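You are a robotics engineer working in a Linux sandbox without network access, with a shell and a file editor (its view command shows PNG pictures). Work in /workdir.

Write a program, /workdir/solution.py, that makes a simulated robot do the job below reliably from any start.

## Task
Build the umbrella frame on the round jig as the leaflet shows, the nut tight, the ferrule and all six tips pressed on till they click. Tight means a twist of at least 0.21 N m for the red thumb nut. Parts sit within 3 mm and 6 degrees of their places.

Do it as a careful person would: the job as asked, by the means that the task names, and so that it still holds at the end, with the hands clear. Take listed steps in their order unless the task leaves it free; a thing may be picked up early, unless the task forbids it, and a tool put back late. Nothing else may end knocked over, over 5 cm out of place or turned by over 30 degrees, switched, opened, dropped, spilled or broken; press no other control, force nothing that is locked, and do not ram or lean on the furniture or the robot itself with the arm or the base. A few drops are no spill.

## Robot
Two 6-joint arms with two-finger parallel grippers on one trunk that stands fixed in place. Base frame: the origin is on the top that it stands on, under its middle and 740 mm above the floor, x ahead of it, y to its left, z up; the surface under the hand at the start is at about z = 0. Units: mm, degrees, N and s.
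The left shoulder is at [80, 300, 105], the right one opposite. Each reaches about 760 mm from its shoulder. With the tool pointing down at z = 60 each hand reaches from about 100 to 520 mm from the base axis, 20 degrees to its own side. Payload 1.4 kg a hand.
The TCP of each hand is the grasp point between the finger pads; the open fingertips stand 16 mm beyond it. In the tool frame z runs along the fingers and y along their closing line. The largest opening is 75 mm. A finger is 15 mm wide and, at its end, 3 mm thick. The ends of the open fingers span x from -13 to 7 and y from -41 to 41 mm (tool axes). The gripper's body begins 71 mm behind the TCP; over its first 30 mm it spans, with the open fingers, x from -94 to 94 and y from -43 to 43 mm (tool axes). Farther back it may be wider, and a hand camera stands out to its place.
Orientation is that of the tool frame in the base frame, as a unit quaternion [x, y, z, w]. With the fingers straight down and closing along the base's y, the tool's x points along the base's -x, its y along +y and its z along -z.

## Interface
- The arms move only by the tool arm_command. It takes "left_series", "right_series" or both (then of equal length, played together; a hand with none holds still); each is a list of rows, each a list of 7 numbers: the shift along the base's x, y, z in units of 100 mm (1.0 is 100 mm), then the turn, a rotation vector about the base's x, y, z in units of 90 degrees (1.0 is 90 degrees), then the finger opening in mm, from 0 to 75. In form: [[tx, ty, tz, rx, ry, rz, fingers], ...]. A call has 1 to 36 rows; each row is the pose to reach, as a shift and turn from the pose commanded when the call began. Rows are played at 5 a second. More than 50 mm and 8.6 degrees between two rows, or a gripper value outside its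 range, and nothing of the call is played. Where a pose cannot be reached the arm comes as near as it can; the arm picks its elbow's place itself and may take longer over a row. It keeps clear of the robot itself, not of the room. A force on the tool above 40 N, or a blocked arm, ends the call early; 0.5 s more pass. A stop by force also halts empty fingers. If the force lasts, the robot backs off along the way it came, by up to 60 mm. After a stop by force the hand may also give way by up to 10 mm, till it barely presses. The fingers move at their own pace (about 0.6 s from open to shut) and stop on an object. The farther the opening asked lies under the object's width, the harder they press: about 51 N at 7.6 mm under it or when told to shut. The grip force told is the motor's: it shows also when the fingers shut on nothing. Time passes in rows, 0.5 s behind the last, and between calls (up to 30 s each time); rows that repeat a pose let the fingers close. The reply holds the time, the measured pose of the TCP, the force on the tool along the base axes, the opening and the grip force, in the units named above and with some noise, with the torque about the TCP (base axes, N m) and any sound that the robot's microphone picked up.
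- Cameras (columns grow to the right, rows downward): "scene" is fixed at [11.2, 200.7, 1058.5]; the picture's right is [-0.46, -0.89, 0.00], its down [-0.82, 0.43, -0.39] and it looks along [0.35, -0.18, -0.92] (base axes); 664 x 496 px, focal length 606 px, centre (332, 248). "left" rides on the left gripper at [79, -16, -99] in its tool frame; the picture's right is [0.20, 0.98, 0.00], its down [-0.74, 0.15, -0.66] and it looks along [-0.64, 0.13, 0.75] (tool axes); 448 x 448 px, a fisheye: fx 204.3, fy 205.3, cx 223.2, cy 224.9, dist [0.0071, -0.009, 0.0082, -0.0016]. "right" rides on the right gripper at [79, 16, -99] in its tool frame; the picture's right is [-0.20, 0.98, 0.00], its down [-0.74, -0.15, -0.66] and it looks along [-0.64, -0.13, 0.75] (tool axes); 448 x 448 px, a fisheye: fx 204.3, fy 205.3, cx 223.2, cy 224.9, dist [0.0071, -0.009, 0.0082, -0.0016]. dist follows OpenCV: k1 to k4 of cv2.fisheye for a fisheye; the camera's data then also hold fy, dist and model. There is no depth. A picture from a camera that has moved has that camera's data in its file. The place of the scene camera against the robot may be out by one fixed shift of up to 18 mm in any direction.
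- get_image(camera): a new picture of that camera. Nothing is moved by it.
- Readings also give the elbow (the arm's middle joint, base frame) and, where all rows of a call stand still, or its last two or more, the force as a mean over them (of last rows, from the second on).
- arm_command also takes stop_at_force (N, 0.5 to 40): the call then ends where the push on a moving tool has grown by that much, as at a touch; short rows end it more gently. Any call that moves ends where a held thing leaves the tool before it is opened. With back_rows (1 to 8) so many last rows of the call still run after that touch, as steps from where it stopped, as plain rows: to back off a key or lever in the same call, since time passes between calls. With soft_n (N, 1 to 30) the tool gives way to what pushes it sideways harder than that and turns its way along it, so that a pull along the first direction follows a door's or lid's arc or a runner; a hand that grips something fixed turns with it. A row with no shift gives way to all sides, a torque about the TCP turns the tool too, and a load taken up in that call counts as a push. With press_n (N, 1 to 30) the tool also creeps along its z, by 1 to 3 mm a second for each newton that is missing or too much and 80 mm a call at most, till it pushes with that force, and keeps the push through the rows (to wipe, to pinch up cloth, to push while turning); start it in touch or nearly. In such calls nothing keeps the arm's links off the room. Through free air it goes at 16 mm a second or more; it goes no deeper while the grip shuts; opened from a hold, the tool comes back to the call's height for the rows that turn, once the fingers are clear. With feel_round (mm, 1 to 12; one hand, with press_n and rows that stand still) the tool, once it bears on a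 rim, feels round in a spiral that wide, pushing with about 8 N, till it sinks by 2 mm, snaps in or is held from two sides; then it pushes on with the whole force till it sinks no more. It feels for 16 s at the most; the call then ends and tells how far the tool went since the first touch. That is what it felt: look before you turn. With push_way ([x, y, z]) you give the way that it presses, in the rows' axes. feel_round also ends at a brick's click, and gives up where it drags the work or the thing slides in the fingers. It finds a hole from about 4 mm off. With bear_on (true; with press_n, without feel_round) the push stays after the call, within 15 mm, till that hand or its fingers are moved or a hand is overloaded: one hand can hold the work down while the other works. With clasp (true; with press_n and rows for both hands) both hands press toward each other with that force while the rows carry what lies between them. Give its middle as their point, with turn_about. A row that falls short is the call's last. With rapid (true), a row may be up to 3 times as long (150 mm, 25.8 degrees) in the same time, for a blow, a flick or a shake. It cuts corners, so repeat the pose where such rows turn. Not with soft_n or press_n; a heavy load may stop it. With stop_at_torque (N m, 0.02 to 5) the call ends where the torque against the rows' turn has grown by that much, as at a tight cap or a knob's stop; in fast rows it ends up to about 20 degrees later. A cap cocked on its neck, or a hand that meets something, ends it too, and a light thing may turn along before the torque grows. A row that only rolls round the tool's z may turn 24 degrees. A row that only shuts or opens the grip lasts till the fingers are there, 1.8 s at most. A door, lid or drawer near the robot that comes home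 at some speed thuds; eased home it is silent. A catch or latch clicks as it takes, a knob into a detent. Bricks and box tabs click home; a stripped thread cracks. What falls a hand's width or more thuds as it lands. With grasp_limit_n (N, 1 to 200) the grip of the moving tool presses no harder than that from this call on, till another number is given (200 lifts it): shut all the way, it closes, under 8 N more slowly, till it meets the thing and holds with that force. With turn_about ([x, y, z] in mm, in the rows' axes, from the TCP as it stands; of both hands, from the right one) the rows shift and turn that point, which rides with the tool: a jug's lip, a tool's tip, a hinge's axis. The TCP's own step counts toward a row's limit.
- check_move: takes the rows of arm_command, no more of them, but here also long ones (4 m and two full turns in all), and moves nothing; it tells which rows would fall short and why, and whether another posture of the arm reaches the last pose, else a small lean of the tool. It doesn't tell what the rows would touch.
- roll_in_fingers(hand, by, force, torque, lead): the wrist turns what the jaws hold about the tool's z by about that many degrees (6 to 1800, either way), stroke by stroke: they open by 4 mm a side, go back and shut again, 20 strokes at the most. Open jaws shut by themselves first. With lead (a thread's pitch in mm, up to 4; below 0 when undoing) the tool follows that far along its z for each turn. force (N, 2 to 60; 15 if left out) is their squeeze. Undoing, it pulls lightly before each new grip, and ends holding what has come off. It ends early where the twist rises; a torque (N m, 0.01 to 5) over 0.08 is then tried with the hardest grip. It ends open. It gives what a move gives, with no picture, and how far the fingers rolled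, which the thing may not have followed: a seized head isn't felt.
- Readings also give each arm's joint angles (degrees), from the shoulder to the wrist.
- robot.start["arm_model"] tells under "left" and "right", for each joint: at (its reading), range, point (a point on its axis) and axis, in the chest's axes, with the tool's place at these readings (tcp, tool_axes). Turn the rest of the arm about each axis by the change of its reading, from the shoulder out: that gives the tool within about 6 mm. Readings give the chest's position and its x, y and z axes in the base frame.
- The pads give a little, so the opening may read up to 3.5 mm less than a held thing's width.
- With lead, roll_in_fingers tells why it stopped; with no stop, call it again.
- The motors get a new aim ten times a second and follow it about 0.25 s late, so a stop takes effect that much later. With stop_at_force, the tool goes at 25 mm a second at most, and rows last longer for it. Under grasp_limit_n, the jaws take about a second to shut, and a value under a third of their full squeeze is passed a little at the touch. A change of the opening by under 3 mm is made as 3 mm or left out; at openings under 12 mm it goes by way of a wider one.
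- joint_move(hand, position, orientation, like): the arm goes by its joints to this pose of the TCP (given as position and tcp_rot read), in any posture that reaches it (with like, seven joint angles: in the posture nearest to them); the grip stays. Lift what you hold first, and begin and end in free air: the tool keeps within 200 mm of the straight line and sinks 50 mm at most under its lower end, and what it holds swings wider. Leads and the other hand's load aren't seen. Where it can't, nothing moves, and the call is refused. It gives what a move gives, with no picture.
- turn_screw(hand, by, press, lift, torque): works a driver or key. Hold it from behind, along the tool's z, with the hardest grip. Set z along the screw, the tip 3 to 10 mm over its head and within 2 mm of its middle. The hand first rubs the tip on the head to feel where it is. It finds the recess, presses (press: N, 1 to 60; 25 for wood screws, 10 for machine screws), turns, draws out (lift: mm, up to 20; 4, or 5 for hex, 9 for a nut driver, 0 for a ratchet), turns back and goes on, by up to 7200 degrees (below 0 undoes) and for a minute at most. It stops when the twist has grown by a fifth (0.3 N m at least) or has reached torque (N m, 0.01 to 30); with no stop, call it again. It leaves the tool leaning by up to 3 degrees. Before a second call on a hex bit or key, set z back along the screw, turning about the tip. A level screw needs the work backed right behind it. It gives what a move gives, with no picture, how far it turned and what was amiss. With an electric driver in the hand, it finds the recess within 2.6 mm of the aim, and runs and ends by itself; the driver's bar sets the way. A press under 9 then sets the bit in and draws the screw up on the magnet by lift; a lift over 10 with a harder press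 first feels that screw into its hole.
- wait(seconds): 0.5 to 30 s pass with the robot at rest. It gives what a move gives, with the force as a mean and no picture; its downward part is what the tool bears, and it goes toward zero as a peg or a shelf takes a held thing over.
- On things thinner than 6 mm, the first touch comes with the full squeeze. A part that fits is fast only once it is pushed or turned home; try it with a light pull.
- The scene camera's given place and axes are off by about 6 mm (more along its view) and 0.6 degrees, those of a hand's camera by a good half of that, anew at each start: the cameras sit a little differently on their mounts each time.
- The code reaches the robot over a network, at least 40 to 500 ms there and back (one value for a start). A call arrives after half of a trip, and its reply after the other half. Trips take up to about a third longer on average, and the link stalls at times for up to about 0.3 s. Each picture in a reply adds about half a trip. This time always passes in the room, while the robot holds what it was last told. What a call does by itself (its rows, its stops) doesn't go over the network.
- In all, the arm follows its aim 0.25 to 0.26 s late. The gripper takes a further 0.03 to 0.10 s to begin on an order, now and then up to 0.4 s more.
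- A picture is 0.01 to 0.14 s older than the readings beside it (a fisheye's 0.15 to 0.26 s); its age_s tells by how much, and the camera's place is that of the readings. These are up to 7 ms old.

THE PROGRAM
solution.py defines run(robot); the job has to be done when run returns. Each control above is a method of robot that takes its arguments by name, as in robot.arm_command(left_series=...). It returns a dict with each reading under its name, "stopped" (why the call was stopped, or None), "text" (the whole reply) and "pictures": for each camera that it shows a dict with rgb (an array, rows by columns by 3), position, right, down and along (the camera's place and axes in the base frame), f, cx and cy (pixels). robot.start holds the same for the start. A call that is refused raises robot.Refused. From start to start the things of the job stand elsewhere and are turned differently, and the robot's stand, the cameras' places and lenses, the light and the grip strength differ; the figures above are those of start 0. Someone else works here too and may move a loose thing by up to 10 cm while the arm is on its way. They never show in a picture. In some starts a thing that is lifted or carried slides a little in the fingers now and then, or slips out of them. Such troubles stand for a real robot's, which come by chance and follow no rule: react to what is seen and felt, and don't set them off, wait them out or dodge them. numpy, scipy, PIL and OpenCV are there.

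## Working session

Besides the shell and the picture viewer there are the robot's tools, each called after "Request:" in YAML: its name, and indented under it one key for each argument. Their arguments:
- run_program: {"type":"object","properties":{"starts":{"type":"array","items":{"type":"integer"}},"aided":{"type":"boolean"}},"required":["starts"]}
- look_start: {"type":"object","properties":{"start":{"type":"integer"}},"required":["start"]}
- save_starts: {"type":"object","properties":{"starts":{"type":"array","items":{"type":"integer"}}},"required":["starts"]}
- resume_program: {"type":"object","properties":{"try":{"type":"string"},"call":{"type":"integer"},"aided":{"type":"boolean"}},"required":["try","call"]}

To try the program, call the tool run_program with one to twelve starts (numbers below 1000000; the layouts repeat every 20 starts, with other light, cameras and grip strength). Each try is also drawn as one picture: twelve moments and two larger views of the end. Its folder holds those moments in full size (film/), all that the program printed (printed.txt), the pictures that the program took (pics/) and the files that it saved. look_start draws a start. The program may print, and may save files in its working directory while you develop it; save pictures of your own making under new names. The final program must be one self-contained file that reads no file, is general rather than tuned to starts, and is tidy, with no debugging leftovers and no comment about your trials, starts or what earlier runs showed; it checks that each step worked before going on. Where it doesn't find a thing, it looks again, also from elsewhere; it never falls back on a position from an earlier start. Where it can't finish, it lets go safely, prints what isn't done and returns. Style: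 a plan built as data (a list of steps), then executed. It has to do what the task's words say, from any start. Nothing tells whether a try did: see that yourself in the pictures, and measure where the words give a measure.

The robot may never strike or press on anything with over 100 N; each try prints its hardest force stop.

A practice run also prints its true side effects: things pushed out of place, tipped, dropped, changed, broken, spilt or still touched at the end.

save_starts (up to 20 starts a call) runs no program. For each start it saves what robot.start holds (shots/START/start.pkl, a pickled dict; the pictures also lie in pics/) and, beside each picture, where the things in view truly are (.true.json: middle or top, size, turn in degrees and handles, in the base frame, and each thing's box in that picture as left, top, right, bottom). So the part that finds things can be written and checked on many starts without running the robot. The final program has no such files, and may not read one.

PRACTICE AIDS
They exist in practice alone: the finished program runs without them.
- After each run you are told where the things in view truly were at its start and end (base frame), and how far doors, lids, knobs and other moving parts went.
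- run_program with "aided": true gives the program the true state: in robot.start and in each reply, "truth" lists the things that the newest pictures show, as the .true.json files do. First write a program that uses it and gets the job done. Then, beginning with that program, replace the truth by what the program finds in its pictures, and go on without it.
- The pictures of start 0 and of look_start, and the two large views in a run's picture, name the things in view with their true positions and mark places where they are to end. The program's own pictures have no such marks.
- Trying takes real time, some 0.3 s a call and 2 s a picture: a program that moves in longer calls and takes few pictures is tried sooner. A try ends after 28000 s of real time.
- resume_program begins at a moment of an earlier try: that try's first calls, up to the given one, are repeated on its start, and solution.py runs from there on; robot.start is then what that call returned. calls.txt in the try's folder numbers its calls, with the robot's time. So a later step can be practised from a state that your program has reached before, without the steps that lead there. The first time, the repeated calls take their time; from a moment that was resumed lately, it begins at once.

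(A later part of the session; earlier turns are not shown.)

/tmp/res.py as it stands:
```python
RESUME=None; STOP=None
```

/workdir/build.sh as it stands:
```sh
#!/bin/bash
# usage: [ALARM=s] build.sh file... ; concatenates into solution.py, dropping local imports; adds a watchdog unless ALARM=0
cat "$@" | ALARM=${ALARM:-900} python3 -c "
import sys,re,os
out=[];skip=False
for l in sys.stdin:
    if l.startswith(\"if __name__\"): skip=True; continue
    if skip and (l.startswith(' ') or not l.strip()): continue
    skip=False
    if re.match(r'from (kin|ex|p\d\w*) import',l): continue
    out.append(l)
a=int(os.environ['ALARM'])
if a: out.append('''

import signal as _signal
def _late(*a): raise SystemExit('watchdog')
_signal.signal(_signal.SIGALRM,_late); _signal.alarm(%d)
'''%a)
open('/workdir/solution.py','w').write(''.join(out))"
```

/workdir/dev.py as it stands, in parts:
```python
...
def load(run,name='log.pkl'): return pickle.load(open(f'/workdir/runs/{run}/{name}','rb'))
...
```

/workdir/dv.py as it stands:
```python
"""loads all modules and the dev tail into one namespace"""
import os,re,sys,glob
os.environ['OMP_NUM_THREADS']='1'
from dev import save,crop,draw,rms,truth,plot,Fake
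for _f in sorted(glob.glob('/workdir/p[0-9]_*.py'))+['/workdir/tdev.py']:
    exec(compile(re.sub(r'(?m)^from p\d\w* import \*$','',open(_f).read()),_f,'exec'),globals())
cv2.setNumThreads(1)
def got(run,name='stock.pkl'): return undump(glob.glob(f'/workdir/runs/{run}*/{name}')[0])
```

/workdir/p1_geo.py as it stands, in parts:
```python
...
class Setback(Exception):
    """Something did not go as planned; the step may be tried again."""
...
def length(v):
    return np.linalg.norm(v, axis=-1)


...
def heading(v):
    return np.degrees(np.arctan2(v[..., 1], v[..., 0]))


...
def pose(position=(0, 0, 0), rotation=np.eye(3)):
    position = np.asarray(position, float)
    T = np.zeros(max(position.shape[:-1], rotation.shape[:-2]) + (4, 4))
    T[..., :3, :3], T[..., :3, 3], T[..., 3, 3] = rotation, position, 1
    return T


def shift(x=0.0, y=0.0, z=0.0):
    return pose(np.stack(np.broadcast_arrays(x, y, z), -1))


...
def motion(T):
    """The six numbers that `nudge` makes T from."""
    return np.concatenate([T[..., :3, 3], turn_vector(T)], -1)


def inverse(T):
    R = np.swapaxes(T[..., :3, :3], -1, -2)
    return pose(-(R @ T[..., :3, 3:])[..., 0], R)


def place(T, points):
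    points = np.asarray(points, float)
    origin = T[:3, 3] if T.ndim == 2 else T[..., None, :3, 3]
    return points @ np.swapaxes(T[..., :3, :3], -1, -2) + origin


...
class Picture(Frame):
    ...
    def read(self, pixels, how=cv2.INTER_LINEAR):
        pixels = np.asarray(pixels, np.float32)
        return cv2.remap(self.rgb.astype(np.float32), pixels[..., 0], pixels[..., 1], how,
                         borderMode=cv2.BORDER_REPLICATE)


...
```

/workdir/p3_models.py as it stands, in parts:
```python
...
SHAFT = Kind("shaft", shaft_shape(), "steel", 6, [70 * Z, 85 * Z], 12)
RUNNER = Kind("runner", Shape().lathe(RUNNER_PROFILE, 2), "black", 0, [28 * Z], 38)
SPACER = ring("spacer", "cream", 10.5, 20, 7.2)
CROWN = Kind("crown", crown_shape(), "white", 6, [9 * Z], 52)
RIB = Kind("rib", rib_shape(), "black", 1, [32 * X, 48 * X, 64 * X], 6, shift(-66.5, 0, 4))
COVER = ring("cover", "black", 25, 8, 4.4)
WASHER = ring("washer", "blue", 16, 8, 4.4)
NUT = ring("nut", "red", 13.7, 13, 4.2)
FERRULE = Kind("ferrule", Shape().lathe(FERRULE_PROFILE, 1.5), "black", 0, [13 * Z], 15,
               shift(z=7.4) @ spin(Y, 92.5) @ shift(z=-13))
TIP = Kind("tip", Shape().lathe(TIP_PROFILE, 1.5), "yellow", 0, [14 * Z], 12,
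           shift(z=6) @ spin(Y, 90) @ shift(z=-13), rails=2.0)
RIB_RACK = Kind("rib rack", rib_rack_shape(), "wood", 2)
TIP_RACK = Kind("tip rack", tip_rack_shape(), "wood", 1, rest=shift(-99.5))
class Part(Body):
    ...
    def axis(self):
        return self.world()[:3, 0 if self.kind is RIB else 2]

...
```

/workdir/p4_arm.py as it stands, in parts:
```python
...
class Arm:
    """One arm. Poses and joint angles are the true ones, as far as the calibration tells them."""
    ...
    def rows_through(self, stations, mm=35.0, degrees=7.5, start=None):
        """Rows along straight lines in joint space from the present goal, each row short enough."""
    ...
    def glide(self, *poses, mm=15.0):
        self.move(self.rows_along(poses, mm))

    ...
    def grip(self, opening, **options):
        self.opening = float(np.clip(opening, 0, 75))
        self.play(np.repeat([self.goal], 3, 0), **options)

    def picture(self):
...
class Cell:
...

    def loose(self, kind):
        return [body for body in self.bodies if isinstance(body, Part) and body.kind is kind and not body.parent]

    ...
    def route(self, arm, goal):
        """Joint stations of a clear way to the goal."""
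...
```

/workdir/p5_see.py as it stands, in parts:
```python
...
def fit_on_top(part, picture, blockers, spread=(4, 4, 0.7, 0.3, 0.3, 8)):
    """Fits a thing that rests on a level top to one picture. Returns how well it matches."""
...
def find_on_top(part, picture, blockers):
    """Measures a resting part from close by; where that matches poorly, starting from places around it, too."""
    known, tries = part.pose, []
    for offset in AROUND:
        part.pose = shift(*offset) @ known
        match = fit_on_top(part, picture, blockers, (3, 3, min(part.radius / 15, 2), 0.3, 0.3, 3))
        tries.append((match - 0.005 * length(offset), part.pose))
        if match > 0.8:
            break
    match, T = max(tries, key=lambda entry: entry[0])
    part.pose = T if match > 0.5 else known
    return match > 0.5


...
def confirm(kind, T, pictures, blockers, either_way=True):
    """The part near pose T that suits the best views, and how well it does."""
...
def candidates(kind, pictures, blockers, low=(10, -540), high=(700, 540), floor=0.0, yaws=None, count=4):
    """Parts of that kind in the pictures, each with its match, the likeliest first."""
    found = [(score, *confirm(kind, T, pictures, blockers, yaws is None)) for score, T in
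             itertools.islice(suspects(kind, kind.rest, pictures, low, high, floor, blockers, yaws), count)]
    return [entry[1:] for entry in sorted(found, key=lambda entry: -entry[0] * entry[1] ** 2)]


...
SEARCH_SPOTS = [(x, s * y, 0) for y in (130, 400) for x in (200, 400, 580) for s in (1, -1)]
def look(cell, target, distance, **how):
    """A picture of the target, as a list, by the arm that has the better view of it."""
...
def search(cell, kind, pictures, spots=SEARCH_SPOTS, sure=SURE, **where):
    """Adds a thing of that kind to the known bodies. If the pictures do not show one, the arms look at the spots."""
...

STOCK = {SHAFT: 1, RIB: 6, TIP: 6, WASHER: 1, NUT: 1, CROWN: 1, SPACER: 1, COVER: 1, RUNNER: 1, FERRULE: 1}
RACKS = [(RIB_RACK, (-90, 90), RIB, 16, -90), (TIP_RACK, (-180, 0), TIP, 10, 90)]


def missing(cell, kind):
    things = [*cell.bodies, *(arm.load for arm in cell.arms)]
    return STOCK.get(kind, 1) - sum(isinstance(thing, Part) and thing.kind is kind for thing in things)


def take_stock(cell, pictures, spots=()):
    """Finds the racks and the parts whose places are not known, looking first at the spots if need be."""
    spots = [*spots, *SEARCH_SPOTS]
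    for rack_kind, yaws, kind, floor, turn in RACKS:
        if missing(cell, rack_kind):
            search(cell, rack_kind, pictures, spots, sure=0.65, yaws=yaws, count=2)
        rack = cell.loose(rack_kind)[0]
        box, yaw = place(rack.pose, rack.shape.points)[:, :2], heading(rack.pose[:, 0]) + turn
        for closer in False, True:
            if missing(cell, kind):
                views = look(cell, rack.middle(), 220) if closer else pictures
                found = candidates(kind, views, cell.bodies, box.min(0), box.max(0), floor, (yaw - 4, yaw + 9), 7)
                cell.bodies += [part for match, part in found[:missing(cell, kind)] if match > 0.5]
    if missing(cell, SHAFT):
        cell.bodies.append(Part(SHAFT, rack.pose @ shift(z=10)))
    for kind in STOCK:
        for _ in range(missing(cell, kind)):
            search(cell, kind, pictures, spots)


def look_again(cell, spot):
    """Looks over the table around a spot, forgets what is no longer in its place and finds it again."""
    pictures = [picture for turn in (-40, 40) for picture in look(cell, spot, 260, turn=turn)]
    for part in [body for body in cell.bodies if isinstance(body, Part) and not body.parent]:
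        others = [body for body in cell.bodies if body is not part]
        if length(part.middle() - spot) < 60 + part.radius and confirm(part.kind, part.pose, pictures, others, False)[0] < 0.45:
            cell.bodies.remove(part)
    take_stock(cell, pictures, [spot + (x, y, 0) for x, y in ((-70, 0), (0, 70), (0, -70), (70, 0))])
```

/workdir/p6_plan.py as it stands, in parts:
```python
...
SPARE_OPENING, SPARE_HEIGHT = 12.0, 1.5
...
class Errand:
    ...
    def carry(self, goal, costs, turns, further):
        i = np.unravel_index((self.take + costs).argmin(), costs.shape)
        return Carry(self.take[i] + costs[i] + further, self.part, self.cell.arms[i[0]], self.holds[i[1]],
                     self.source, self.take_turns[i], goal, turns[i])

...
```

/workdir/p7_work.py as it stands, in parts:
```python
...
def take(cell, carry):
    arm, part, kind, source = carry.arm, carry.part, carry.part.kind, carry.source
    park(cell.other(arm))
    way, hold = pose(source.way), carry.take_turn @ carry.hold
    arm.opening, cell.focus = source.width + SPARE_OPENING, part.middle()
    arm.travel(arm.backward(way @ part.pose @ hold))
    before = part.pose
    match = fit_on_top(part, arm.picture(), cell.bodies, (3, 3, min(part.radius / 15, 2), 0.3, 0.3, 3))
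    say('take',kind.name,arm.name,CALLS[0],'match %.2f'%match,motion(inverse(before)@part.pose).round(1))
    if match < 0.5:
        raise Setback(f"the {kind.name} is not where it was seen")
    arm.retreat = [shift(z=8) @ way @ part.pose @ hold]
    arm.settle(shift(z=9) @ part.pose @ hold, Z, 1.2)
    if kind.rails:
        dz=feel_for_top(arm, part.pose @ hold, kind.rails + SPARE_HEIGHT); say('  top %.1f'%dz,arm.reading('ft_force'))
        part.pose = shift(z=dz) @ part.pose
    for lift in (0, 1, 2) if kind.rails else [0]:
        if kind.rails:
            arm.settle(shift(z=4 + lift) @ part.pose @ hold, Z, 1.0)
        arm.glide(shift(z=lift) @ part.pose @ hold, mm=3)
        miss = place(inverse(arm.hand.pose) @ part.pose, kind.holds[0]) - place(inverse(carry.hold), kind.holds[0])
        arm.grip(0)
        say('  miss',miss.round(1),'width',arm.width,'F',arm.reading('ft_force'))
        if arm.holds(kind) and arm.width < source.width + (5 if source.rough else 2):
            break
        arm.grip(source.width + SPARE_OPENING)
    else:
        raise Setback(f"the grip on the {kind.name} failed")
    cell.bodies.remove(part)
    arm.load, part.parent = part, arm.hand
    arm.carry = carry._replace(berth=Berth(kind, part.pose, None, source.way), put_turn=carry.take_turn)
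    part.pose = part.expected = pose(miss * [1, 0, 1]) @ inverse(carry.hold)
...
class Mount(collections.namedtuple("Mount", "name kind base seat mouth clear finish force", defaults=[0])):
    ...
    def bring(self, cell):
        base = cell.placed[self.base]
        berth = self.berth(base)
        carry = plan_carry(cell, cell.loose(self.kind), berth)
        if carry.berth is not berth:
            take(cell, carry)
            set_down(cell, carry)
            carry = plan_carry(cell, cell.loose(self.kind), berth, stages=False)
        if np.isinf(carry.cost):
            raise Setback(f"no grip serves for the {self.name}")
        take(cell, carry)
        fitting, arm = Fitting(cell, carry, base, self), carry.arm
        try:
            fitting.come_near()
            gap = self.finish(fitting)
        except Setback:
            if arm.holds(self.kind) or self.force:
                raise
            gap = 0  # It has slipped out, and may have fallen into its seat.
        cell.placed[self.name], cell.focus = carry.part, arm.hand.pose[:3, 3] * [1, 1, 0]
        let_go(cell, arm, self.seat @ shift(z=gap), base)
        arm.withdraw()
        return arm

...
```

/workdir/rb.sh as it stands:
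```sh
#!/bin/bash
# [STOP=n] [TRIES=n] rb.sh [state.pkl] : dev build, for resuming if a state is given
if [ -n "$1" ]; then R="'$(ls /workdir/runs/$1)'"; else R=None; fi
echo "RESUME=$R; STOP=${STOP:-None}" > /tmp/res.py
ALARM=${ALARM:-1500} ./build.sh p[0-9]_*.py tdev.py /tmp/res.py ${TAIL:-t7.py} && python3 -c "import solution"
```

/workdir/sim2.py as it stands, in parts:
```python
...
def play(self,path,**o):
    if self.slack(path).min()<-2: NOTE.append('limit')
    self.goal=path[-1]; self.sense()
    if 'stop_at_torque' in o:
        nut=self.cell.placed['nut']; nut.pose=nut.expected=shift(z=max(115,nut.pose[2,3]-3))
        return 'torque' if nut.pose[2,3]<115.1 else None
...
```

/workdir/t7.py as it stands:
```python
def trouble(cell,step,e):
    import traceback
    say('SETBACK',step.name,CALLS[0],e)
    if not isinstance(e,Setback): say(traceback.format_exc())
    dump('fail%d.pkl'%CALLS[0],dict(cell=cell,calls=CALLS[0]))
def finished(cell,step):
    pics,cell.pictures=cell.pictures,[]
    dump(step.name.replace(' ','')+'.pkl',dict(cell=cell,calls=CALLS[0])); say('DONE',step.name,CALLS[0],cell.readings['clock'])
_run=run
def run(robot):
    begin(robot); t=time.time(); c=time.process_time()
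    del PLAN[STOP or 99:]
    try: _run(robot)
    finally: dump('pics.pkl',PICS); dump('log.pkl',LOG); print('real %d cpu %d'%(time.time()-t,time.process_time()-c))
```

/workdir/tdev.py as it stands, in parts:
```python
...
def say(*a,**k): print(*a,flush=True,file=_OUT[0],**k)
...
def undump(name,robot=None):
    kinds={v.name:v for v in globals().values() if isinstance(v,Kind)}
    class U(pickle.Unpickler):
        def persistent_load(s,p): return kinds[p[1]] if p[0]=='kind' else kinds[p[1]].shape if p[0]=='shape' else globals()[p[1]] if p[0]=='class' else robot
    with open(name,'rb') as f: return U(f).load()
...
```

```bash
cd /workdir; python3 - <<'E'
s=open('p5_see.py').read()
s=s.replace('''        tries.append((match - 0.005 * length(offset), part.pose))
        if match > 0.8:''','''        tries.append((match - 0.005 * length(offset), part.pose))
        if match > 0.9:''')
old=s[s.index('STOCK = {'):]
new='''STOCK = {SHAFT: 1, RIB: 6, TIP: 6, WASHER: 1, NUT: 1, CROWN: 1, SPACER: 1, COVER: 1, RUNNER: 1, FERRULE: 1}
RACKS = [(RIB_RACK, (-90, 90), RIB, 16, -90), (TIP_RACK, (-180, 0), TIP, 10, 90)]


def missing(cell, kind):
    things = [*cell.bodies, *(arm.load for arm in cell.arms)]
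    return STOCK.get(kind, 1) - sum(isinstance(thing, Part) and thing.kind is kind for thing in things)


def lies_on(rack, part):
    low, high = rack.shape.bounds
    point = place(inverse(rack.pose), part.middle())
    return ((point > low) & (point < high))[:2].all()


def take_stock(cell, pictures, spots=()):
    """Finds the racks and the parts whose places are not known, looking first at the spots if need be."""
    spots = [*spots, *SEARCH_SPOTS]
    for rack_kind, yaws, kind, floor, turn in RACKS:
        if missing(cell, rack_kind):
            search(cell, rack_kind, pictures, spots, sure=0.65, yaws=yaws, count=2)
        rack = cell.loose(rack_kind)[0]
        box, yaw = place(rack.pose, rack.shape.points)[:, :2], heading(rack.pose[:, 0]) + turn
        for closer in False, True:
            if missing(cell, kind):
                views = look(cell, rack.middle(), 220) if closer else pictures
                found = candidates(kind, views, cell.bodies, box.min(0), box.max(0), floor, (yaw - 4, yaw + 9), 7)
                cell.bodies += [part for match, part in found if match > 0.5 and lies_on(rack, part)][:missing(cell, kind)]
    if missing(cell, SHAFT):
        cell.bodies.append(Part(SHAFT, rack.pose @ shift(z=10)))
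    for kind in STOCK:
        for _ in range(missing(cell, kind)):
            search(cell, kind, pictures, spots)


def follow_rack(cell, rack):
    """Measures a rack anew, as it may have been pushed, and forgets what lay on it. Returns the pictures taken."""
    pictures, middle, yaw = look(cell, rack.middle(), 250), rack.middle()[:2], heading(rack.pose[:, 0])
    for part in cell.loose():
        if lies_on(rack, part):
            cell.bodies.remove(part)
    found = candidates(rack.kind, pictures, cell.bodies, middle - 110, middle + 110, yaws=(yaw - 40, yaw + 40), count=2)
    cell.bodies.append(next((moved for match, moved in found if match > 0.55), rack))
    return pictures


def look_again(cell, spot):
    """Looks over the table around a spot, forgets what is no longer in its place and finds it again."""
    pictures = [picture for turn in (-40, 40) for picture in look(cell, spot, 260, turn=turn)]
    for rack in cell.loose(RIB_RACK, TIP_RACK):
        if length(rack.middle() - spot) < 40 + rack.radius:
            pictures += follow_rack(cell, rack)
    for part in cell.loose(*STOCK):
        others = [body for body in cell.bodies if body is not part]
        if length(part.middle() - spot) < 60 + part.radius and confirm(part.kind, part.pose, pictures, others, False)[0] < 0.6:
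            cell.bodies.remove(part)
    take_stock(cell, pictures, [spot + (x, y, 0) for x, y in ((-70, 0), (0, 70), (0, -70), (70, 0))])
'''
new=new.replace("for part in cell.loose():","for part in cell.loose(rack.kind, *STOCK):")
s=s.replace(old,new)
open('p5_see.py','w').write(s)
s=open('p4_arm.py').read()
s=s.replace('''    def loose(self, kind):
        return [body for body in self.bodies if isinstance(body, Part) and body.kind is kind and not body.parent]''','''    def loose(self, *kinds):
        return [body for body in self.bodies if isinstance(body, Part) and body.kind in kinds and not body.parent]''')
open('p4_arm.py','w').write(s)
s=open('p7_work.py').read()
s=s.replace('''    match = fit_on_top(part, arm.picture(), cell.bodies, (3, 3, min(part.radius / 15, 2), 0.3, 0.3, 3))
    say('take',kind.name,arm.name,CALLS[0],'match %.2f'%match,motion(inverse(before)@part.pose).round(1))
    if match < 0.5:
        raise Setback(f"the {kind.name} is not where it was seen")
''','''    if not find_on_top(part, arm.picture(), cell.bodies):
        cell.bodies.remove(part)
        raise Setback(f"the {kind.name} is not where it was seen")
    say('take',kind.name,arm.name,CALLS[0],'match 1',motion(inverse(before)@part.pose).round(1))
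''')
s=s.replace('''        arm.glide(shift(z=lift) @ part.pose @ hold, mm=3)
        miss =''','''        arm.glide(shift(z=lift) @ part.pose @ hold, mm=3)
        say('  low %.1f'%(arm.hand.pose - part.pose @ hold)[2, 3])
        if kind.rails and (arm.hand.pose - part.pose @ hold)[2, 3] < -SPARE_HEIGHT:
            continue
        miss =''')
s=s.replace('''        if np.isinf(carry.cost):
            raise Setback(f"no grip serves for the {self.name}")''','''        if np.isinf(carry.cost):
            cell.focus = carry.part.middle()
            cell.bodies.remove(carry.part)
            raise Setback(f"no grip serves for the {self.name}")''')
open('p7_work.py','w').write(s)
E
python3 - <<'E'
import sys; sys.path.insert(0,'/workdir')
import os; os.chdir('/workdir')
from dv import *
# world-z of hand at the grips in batch 049, against whether the rails were pinched
rows=[]
for run in glob.glob('runs/049_start*')+glob.glob('runs/048_start*'):
    log=undump(run+'/log.pkl'); takes=[(l.split()[2],int(l.split()[3])) for l in open(run+'/say.txt') if l.startswith('take tip')]
    byn={n:(c,a,r) for n,c,a,r in log}
    for h,n0 in takes:
        zs=[]
        for n in range(n0+1,n0+30):
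            if n not in byn: break
            c,a,r=byn[n]
            if c!='arm_command' or h+'_series' not in a: break
            z=r[h+'_position'][2]; shut=a[h+'_series'][-1][6]==0
            if shut:
                rows.append((z-min(zs[:4]) if zs else 0,r[h+'_grip_width']))
                if r[h+'_grip_width']<14: break
            else: zs.append(z)
rows=np.array(rows)
for lo in np.arange(-1,7,0.5):
    m=(rows[:,0]>=lo)&(rows[:,0]<lo+0.5); print(lo,m.sum(),(rows[m,1]>14).sum(),np.round(np.sort(rows[m,1])[[0,-1]],1) if m.any() else '')
E
```

```text
-1.0 0 0 
-0.5 0 0 
0.0 3 1 [10.2 15.5]
0.5 17 11 [10.1 15.6]
1.0 14 11 [10.1 15.6]
1.5 16 9 [10.1 15.5]
2.0 47 0 [10.  10.8]
2.5 51 0 [10.  10.4]
3.0 22 0 [10.1 10.6]
3.5 23 0 [10.  10.9]
4.0 6 0 [10.  10.2]
4.5 5 0 [10.  10.1]
5.0 3 0 [10.1 10.3]
5.5 0 0 
6.0 1 0 [10.2 10.2]
6.5 0 0 
```

```bash
cd /workdir; python3 - <<'E'
s=open('p5_see.py').read()
old=s[s.index('    for rack_kind, yaws, kind, floor, turn in RACKS:'):s.index('    for kind in STOCK:\n')]
new='''    for kind, yaws in (RIB_RACK, (-90, 90)), (TIP_RACK, (-180, 0)):
        if missing(cell, kind):
            search(cell, kind, pictures, spots, sure=0.65, yaws=yaws, count=2)
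    rib_rack, tip_rack = *cell.loose(RIB_RACK), *cell.loose(TIP_RACK)
    if missing(cell, SHAFT):
        cell.bodies.append(Part(SHAFT, tip_rack.pose @ shift(z=10)))
    for rack, kind, floor, turn in (rib_rack, RIB, 16, -90), (tip_rack, TIP, 10, 90):
        box, yaw = place(rack.pose, rack.shape.points)[:, :2], heading(rack.pose[:, 0]) + turn
        for closer in False, True:
            if missing(cell, kind):
                views = look(cell, rack.middle(), 220) if closer else pictures
                found = candidates(kind, views, cell.bodies, box.min(0), box.max(0), floor, (yaw - 4, yaw + 9), 7)
                cell.bodies += [part for match, part in found if match > 0.5 and lies_on(rack, part)][:missing(cell, kind)]
'''
s=s.replace(old,new).replace('RACKS = [(RIB_RACK, (-90, 90), RIB, 16, -90), (TIP_RACK, (-180, 0), TIP, 10, 90)]\n','')
open('p5_see.py','w').write(s)
s=open('p7_work.py').read()
s=s.replace('''        cell.bodies.remove(part)
        raise Setback(f"the {kind.name} is not where''','''        raise Setback(f"the {kind.name} is not where''')
s=s.replace('''            cell.bodies.remove(carry.part)
''','')
s=s.replace("for lift in (0, 1, 2) if kind.rails else [0]:","for lift in (0.7, 1.5, 2.3, 3.1) if kind.rails else [0]:")
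s=s.replace("[2, 3] < -SPARE_HEIGHT:","[2, 3] < 0.2 - SPARE_HEIGHT:")
open('p7_work.py','w').write(s)
E
cat > q43.py <<'E'
from dv import *
np.set_printoptions(precision=1,suppress=True,linewidth=190)
# the turned rack of 77, from the pictures that were taken
P={p.call:p for p in got('049_start77','pics.pkl')}
for st,cs in ('fail603.pkl',[606,608]),('fail603.pkl',[608]),('fail603.pkl',[606]):
    cell=got('049_start77',st)['cell']
    globals()['look']=lambda *a,**k:[P[c] for c in cs]
    look_again(cell,cell.focus)
    for b in cell.loose(TIP,TIP_RACK): print('  ',b.kind.name,b.middle().round(1),'%.1f'%heading(b.axis() if b.kind is TIP else b.pose[:,0]))
    print()
E
timeout 300 python3 q43.py
```

```text
Traceback (most recent call last):
  File "/workdir/p4_arm.py", line 329, in call
    reply = getattr(self.robot, control)(**arguments)
            ~~~~~~~^^^^^^^^^^^^^^^^^^^^^
AttributeError: 'NoneType' object has no attribute 'arm_command'

During handling of the above exception, another exception occurred:

Traceback (most recent call last):
  File "/workdir/q43.py", line 8, in <module>
    look_again(cell,cell.focus)
    ~~~~~~~~~~^^^^^^^^^^^^^^^^^
  File "/workdir/p5_see.py", line 424, in look_again
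    pictures = [picture for turn in (-40, 40) for picture in look(cell, spot, 260, turn=turn)]
                                                             ~~~~^^^^^^^^^^^^^^^^^^^^^^^^^^^^
  File "/workdir/p5_see.py", line 355, in look
    park(cell.other(arm))
    ~~~~^^^^^^^^^^^^^^^^^
  File "/workdir/p5_see.py", line 284, in park
    arm.travel(PARKED)
    ~~~~~~~~~~^^^^^^^^
  File "/workdir/p4_arm.py", line 266, in travel
    self.move(self.rows_through(self.cell.route(self, q)))
    ~~~~~~~~~^^^^^^^^^^^^^^^^^^^^^^^^^^^^^^^^^^^^^^^^^^^^^
  File "/workdir/p4_arm.py", line 227, in move
    trouble = self.play(np.r_[rows, rows[-1:]])
  File "/workdir/p4_arm.py", line 175, in play
    reply = self.cell.call("arm_command", **{f"{self.name}_series": rows.tolist()}, **options)
  File "/workdir/tdev.py", line 25, in _counted
    r=_call(self,control,**a)
  File "/workdir/p4_arm.py", line 330, in call
    except self.robot.Refused as refusal:
           ^^^^^^^^^^^^^^^^^^
AttributeError: 'NoneType' object has no attribute 'Refused'
```

```bash
cd /workdir; sed -i "s/    globals()\['look'\]=/    sys.modules['dv'].look=/" q43.py; timeout 300 python3 q43.py
```

```text
   tip rack [441.4 194.4  14.1] -98.6
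   tip [447.2 217.2  15.9] -9.4
   tip [425.8  85.4  15.9] -8.5
   tip [441.6 185.1  15.9] -11.0
   tip [439.9 151.9  15.9] -7.9
   tip [436.9 119.7  15.9] -8.4
Traceback (most recent call last):
  File "/workdir/q43.py", line 8, in <module>
    look_again(cell,cell.focus)
    ~~~~~~~~~~^^^^^^^^^^^^^^^^^
  File "/workdir/p5_see.py", line 432, in look_again
    take_stock(cell, pictures, [spot + (x, y, 0) for x, y in ((-70, 0), (0, 70), (0, -70), (70, 0))])
    ~~~~~~~~~~^^^^^^^^^^^^^^^^^^^^^^^^^^^^^^^^^^^^^^^^^^^^^^^^^^^^^^^^^^^^^^^^^^^^^^^^^^^^^^^^^^^^^^^
  File "/workdir/p5_see.py", line 408, in take_stock
    search(cell, kind, pictures, spots)
    ~~~~~~^^^^^^^^^^^^^^^^^^^^^^^^^^^^^
  File "/workdir/p5_see.py", line 373, in search
    raise Setback(f"the {kind.name} was not found")
dv.Setback: the tip was not found
```

```bash
cd /workdir; python3 - <<'E'
s=open('p5_see.py').read()
s=s.replace('''def lies_on(rack, part):
    low, high = rack.shape.bounds
    point = place(inverse(rack.pose), part.middle())
    return ((point > low) & (point < high))[:2].all()''','''def over(rack, point):
    low, high = rack.shape.bounds
    point = place(inverse(rack.pose), point)
    return ((point > low) & (point < high))[:2].all()''')
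s=s.replace('''        for closer in False, True:
            if missing(cell, kind):
                views = look(cell, rack.middle(), 220) if closer else pictures
''','''        for along in None, 0, -70, 70:
            if missing(cell, kind):
                views = pictures if along is None else look(cell, rack.middle() + along * rack.pose[:3, 0], 200)
''')
s=s.replace('''                cell.bodies += [part for match, part in found if match > 0.5 and lies_on(rack, part)][:missing(cell, kind)]''','''                found = [part for match, part in found if match > 0.5 and over(rack, part.middle())]
                cell.bodies += found[:missing(cell, kind)]''')
s=s.replace("        if lies_on(rack, part):","        if over(rack, part.middle()):")
s=s.replace("        if length(rack.middle() - spot) < 40 + rack.radius:","        if over(rack, spot):")
open('p5_see.py','w').write(s)
E
cat > t8.py <<'E'
_START=int(os.getcwd().rsplit('start',1)[1]) if 'start' in os.getcwd().rsplit('/',1)[1] else 0
_RND=np.random.default_rng(_START)
_ALL=[['rib','tip','cover'],['rib','tip','washer'],['rib','tip','nut'],['rib','tip','ferrule'],['spacer','tip'],['runner','rib'],['crown','tip','ferrule'],['shaft','rib'],
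      ['spacer','rib','nut'],['tip','tip','ferrule'],['rib','rib','tip'],['crown','runner']]
TODO=list(_ALL[_START%12]); _SKIP={'rib':_RND.integers(0,5),'tip':_RND.integers(0,5)}
_travel=Arm.travel
def _dropping(self,q):
    k=self.load and self.load.kind.name
    if k in TODO:
        if _SKIP.get(k,0)>0: _SKIP[k]-=1
        else:
            TODO.remove(k); _SKIP[k]=1
            rows=self.rows_through(self.cell.route(self,q)); n=max(1,int(len(rows)*_RND.uniform()))
            self.play(rows[:n]); self.grip(self.width+10); self.grip(0)
            print('DROPPED',k,self.hand.pose[:3,3].round()); say('DROPPED',k,self.hand.pose[:3,3])
            raise Setback('the held thing left the tool')
    _travel(self,q)
Arm.travel=_dropping
E
cat t7.py t8.py > /tmp/t78.py; TAIL=/tmp/t78.py ALARM=5400 ./rb.sh; timeout 300 python3 q43.py 2>&1 | head -7; grep -n "'say.txt'" tdev.py; cat runs/049_start61/say.txt | head -2
```

```text
   tip rack [441.4 194.4  14.1] -98.6
   tip [447.2 217.2  15.9] -9.4
   tip [425.8  85.4  15.9] -8.5
   tip [441.6 185.1  15.9] -11.0
   tip [439.9 151.9  15.9] -7.9
   tip [436.9 119.7  15.9] -8.4

36:    cv2.setNumThreads(1); np.set_printoptions(precision=2,suppress=True,linewidth=170); _ROBOT[0]=robot; _OUT[0]=open('say.txt','w')
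DONE look round 50 83.4
take shaft left 52 match 0.81 [-0.5  0.2  0.4  0.  -0.1 -0.2]
```

```bash
cd /workdir; python3 - <<'E'
s=open('t8.py').read()
a=s.index('_ALL='); b=s.index('TODO=list')
rest=s[s.index('_travel=Arm.travel'):]
s=s[a:b]+'''TODO=[]; _SKIP={}; _RND=None
_run7=run
def run(robot):
    global _RND
    m=re.search(r'start(\\d+)$',os.getcwd()); n=int(m[1]) if m else int(robot.start['pictures']['scene']['rgb'].sum())
    _RND=np.random.default_rng(n); TODO.extend(_ALL[n%12]); _SKIP.update(rib=_RND.integers(0,5),tip=_RND.integers(0,5)); print(TODO)
    _run7(robot)
'''+rest
open('t8.py','w').write(s)
E
cat t7.py t8.py > /tmp/t78.py; TAIL=/tmp/t78.py ALARM=5400 ./rb.sh; tail -32 solution.py | head -14
```

```text
def run(robot):
    begin(robot); t=time.time(); c=time.process_time()
    del PLAN[STOP or 99:]
    try: _run(robot)
    finally: dump('pics.pkl',PICS); dump('log.pkl',LOG); print('real %d cpu %d'%(time.time()-t,time.process_time()-c))
_ALL=[['rib','tip','cover'],['rib','tip','washer'],['rib','tip','nut'],['rib','tip','ferrule'],['spacer','tip'],['runner','rib'],['crown','tip','ferrule'],['shaft','rib'],
      ['spacer','rib','nut'],['tip','tip','ferrule'],['rib','rib','tip'],['crown','runner']]
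TODO=[]; _SKIP={}; _RND=None
_run7=run
def run(robot):
    global _RND
    m=re.search(r'start(\d+)$',os.getcwd()); n=int(m[1]) if m else int(robot.start['pictures']['scene']['rgb'].sum())
    _RND=np.random.default_rng(n); TODO.extend(_ALL[n%12]); _SKIP.update(rib=_RND.integers(0,5),tip=_RND.integers(0,5)); print(TODO)
    _run7(robot)
```

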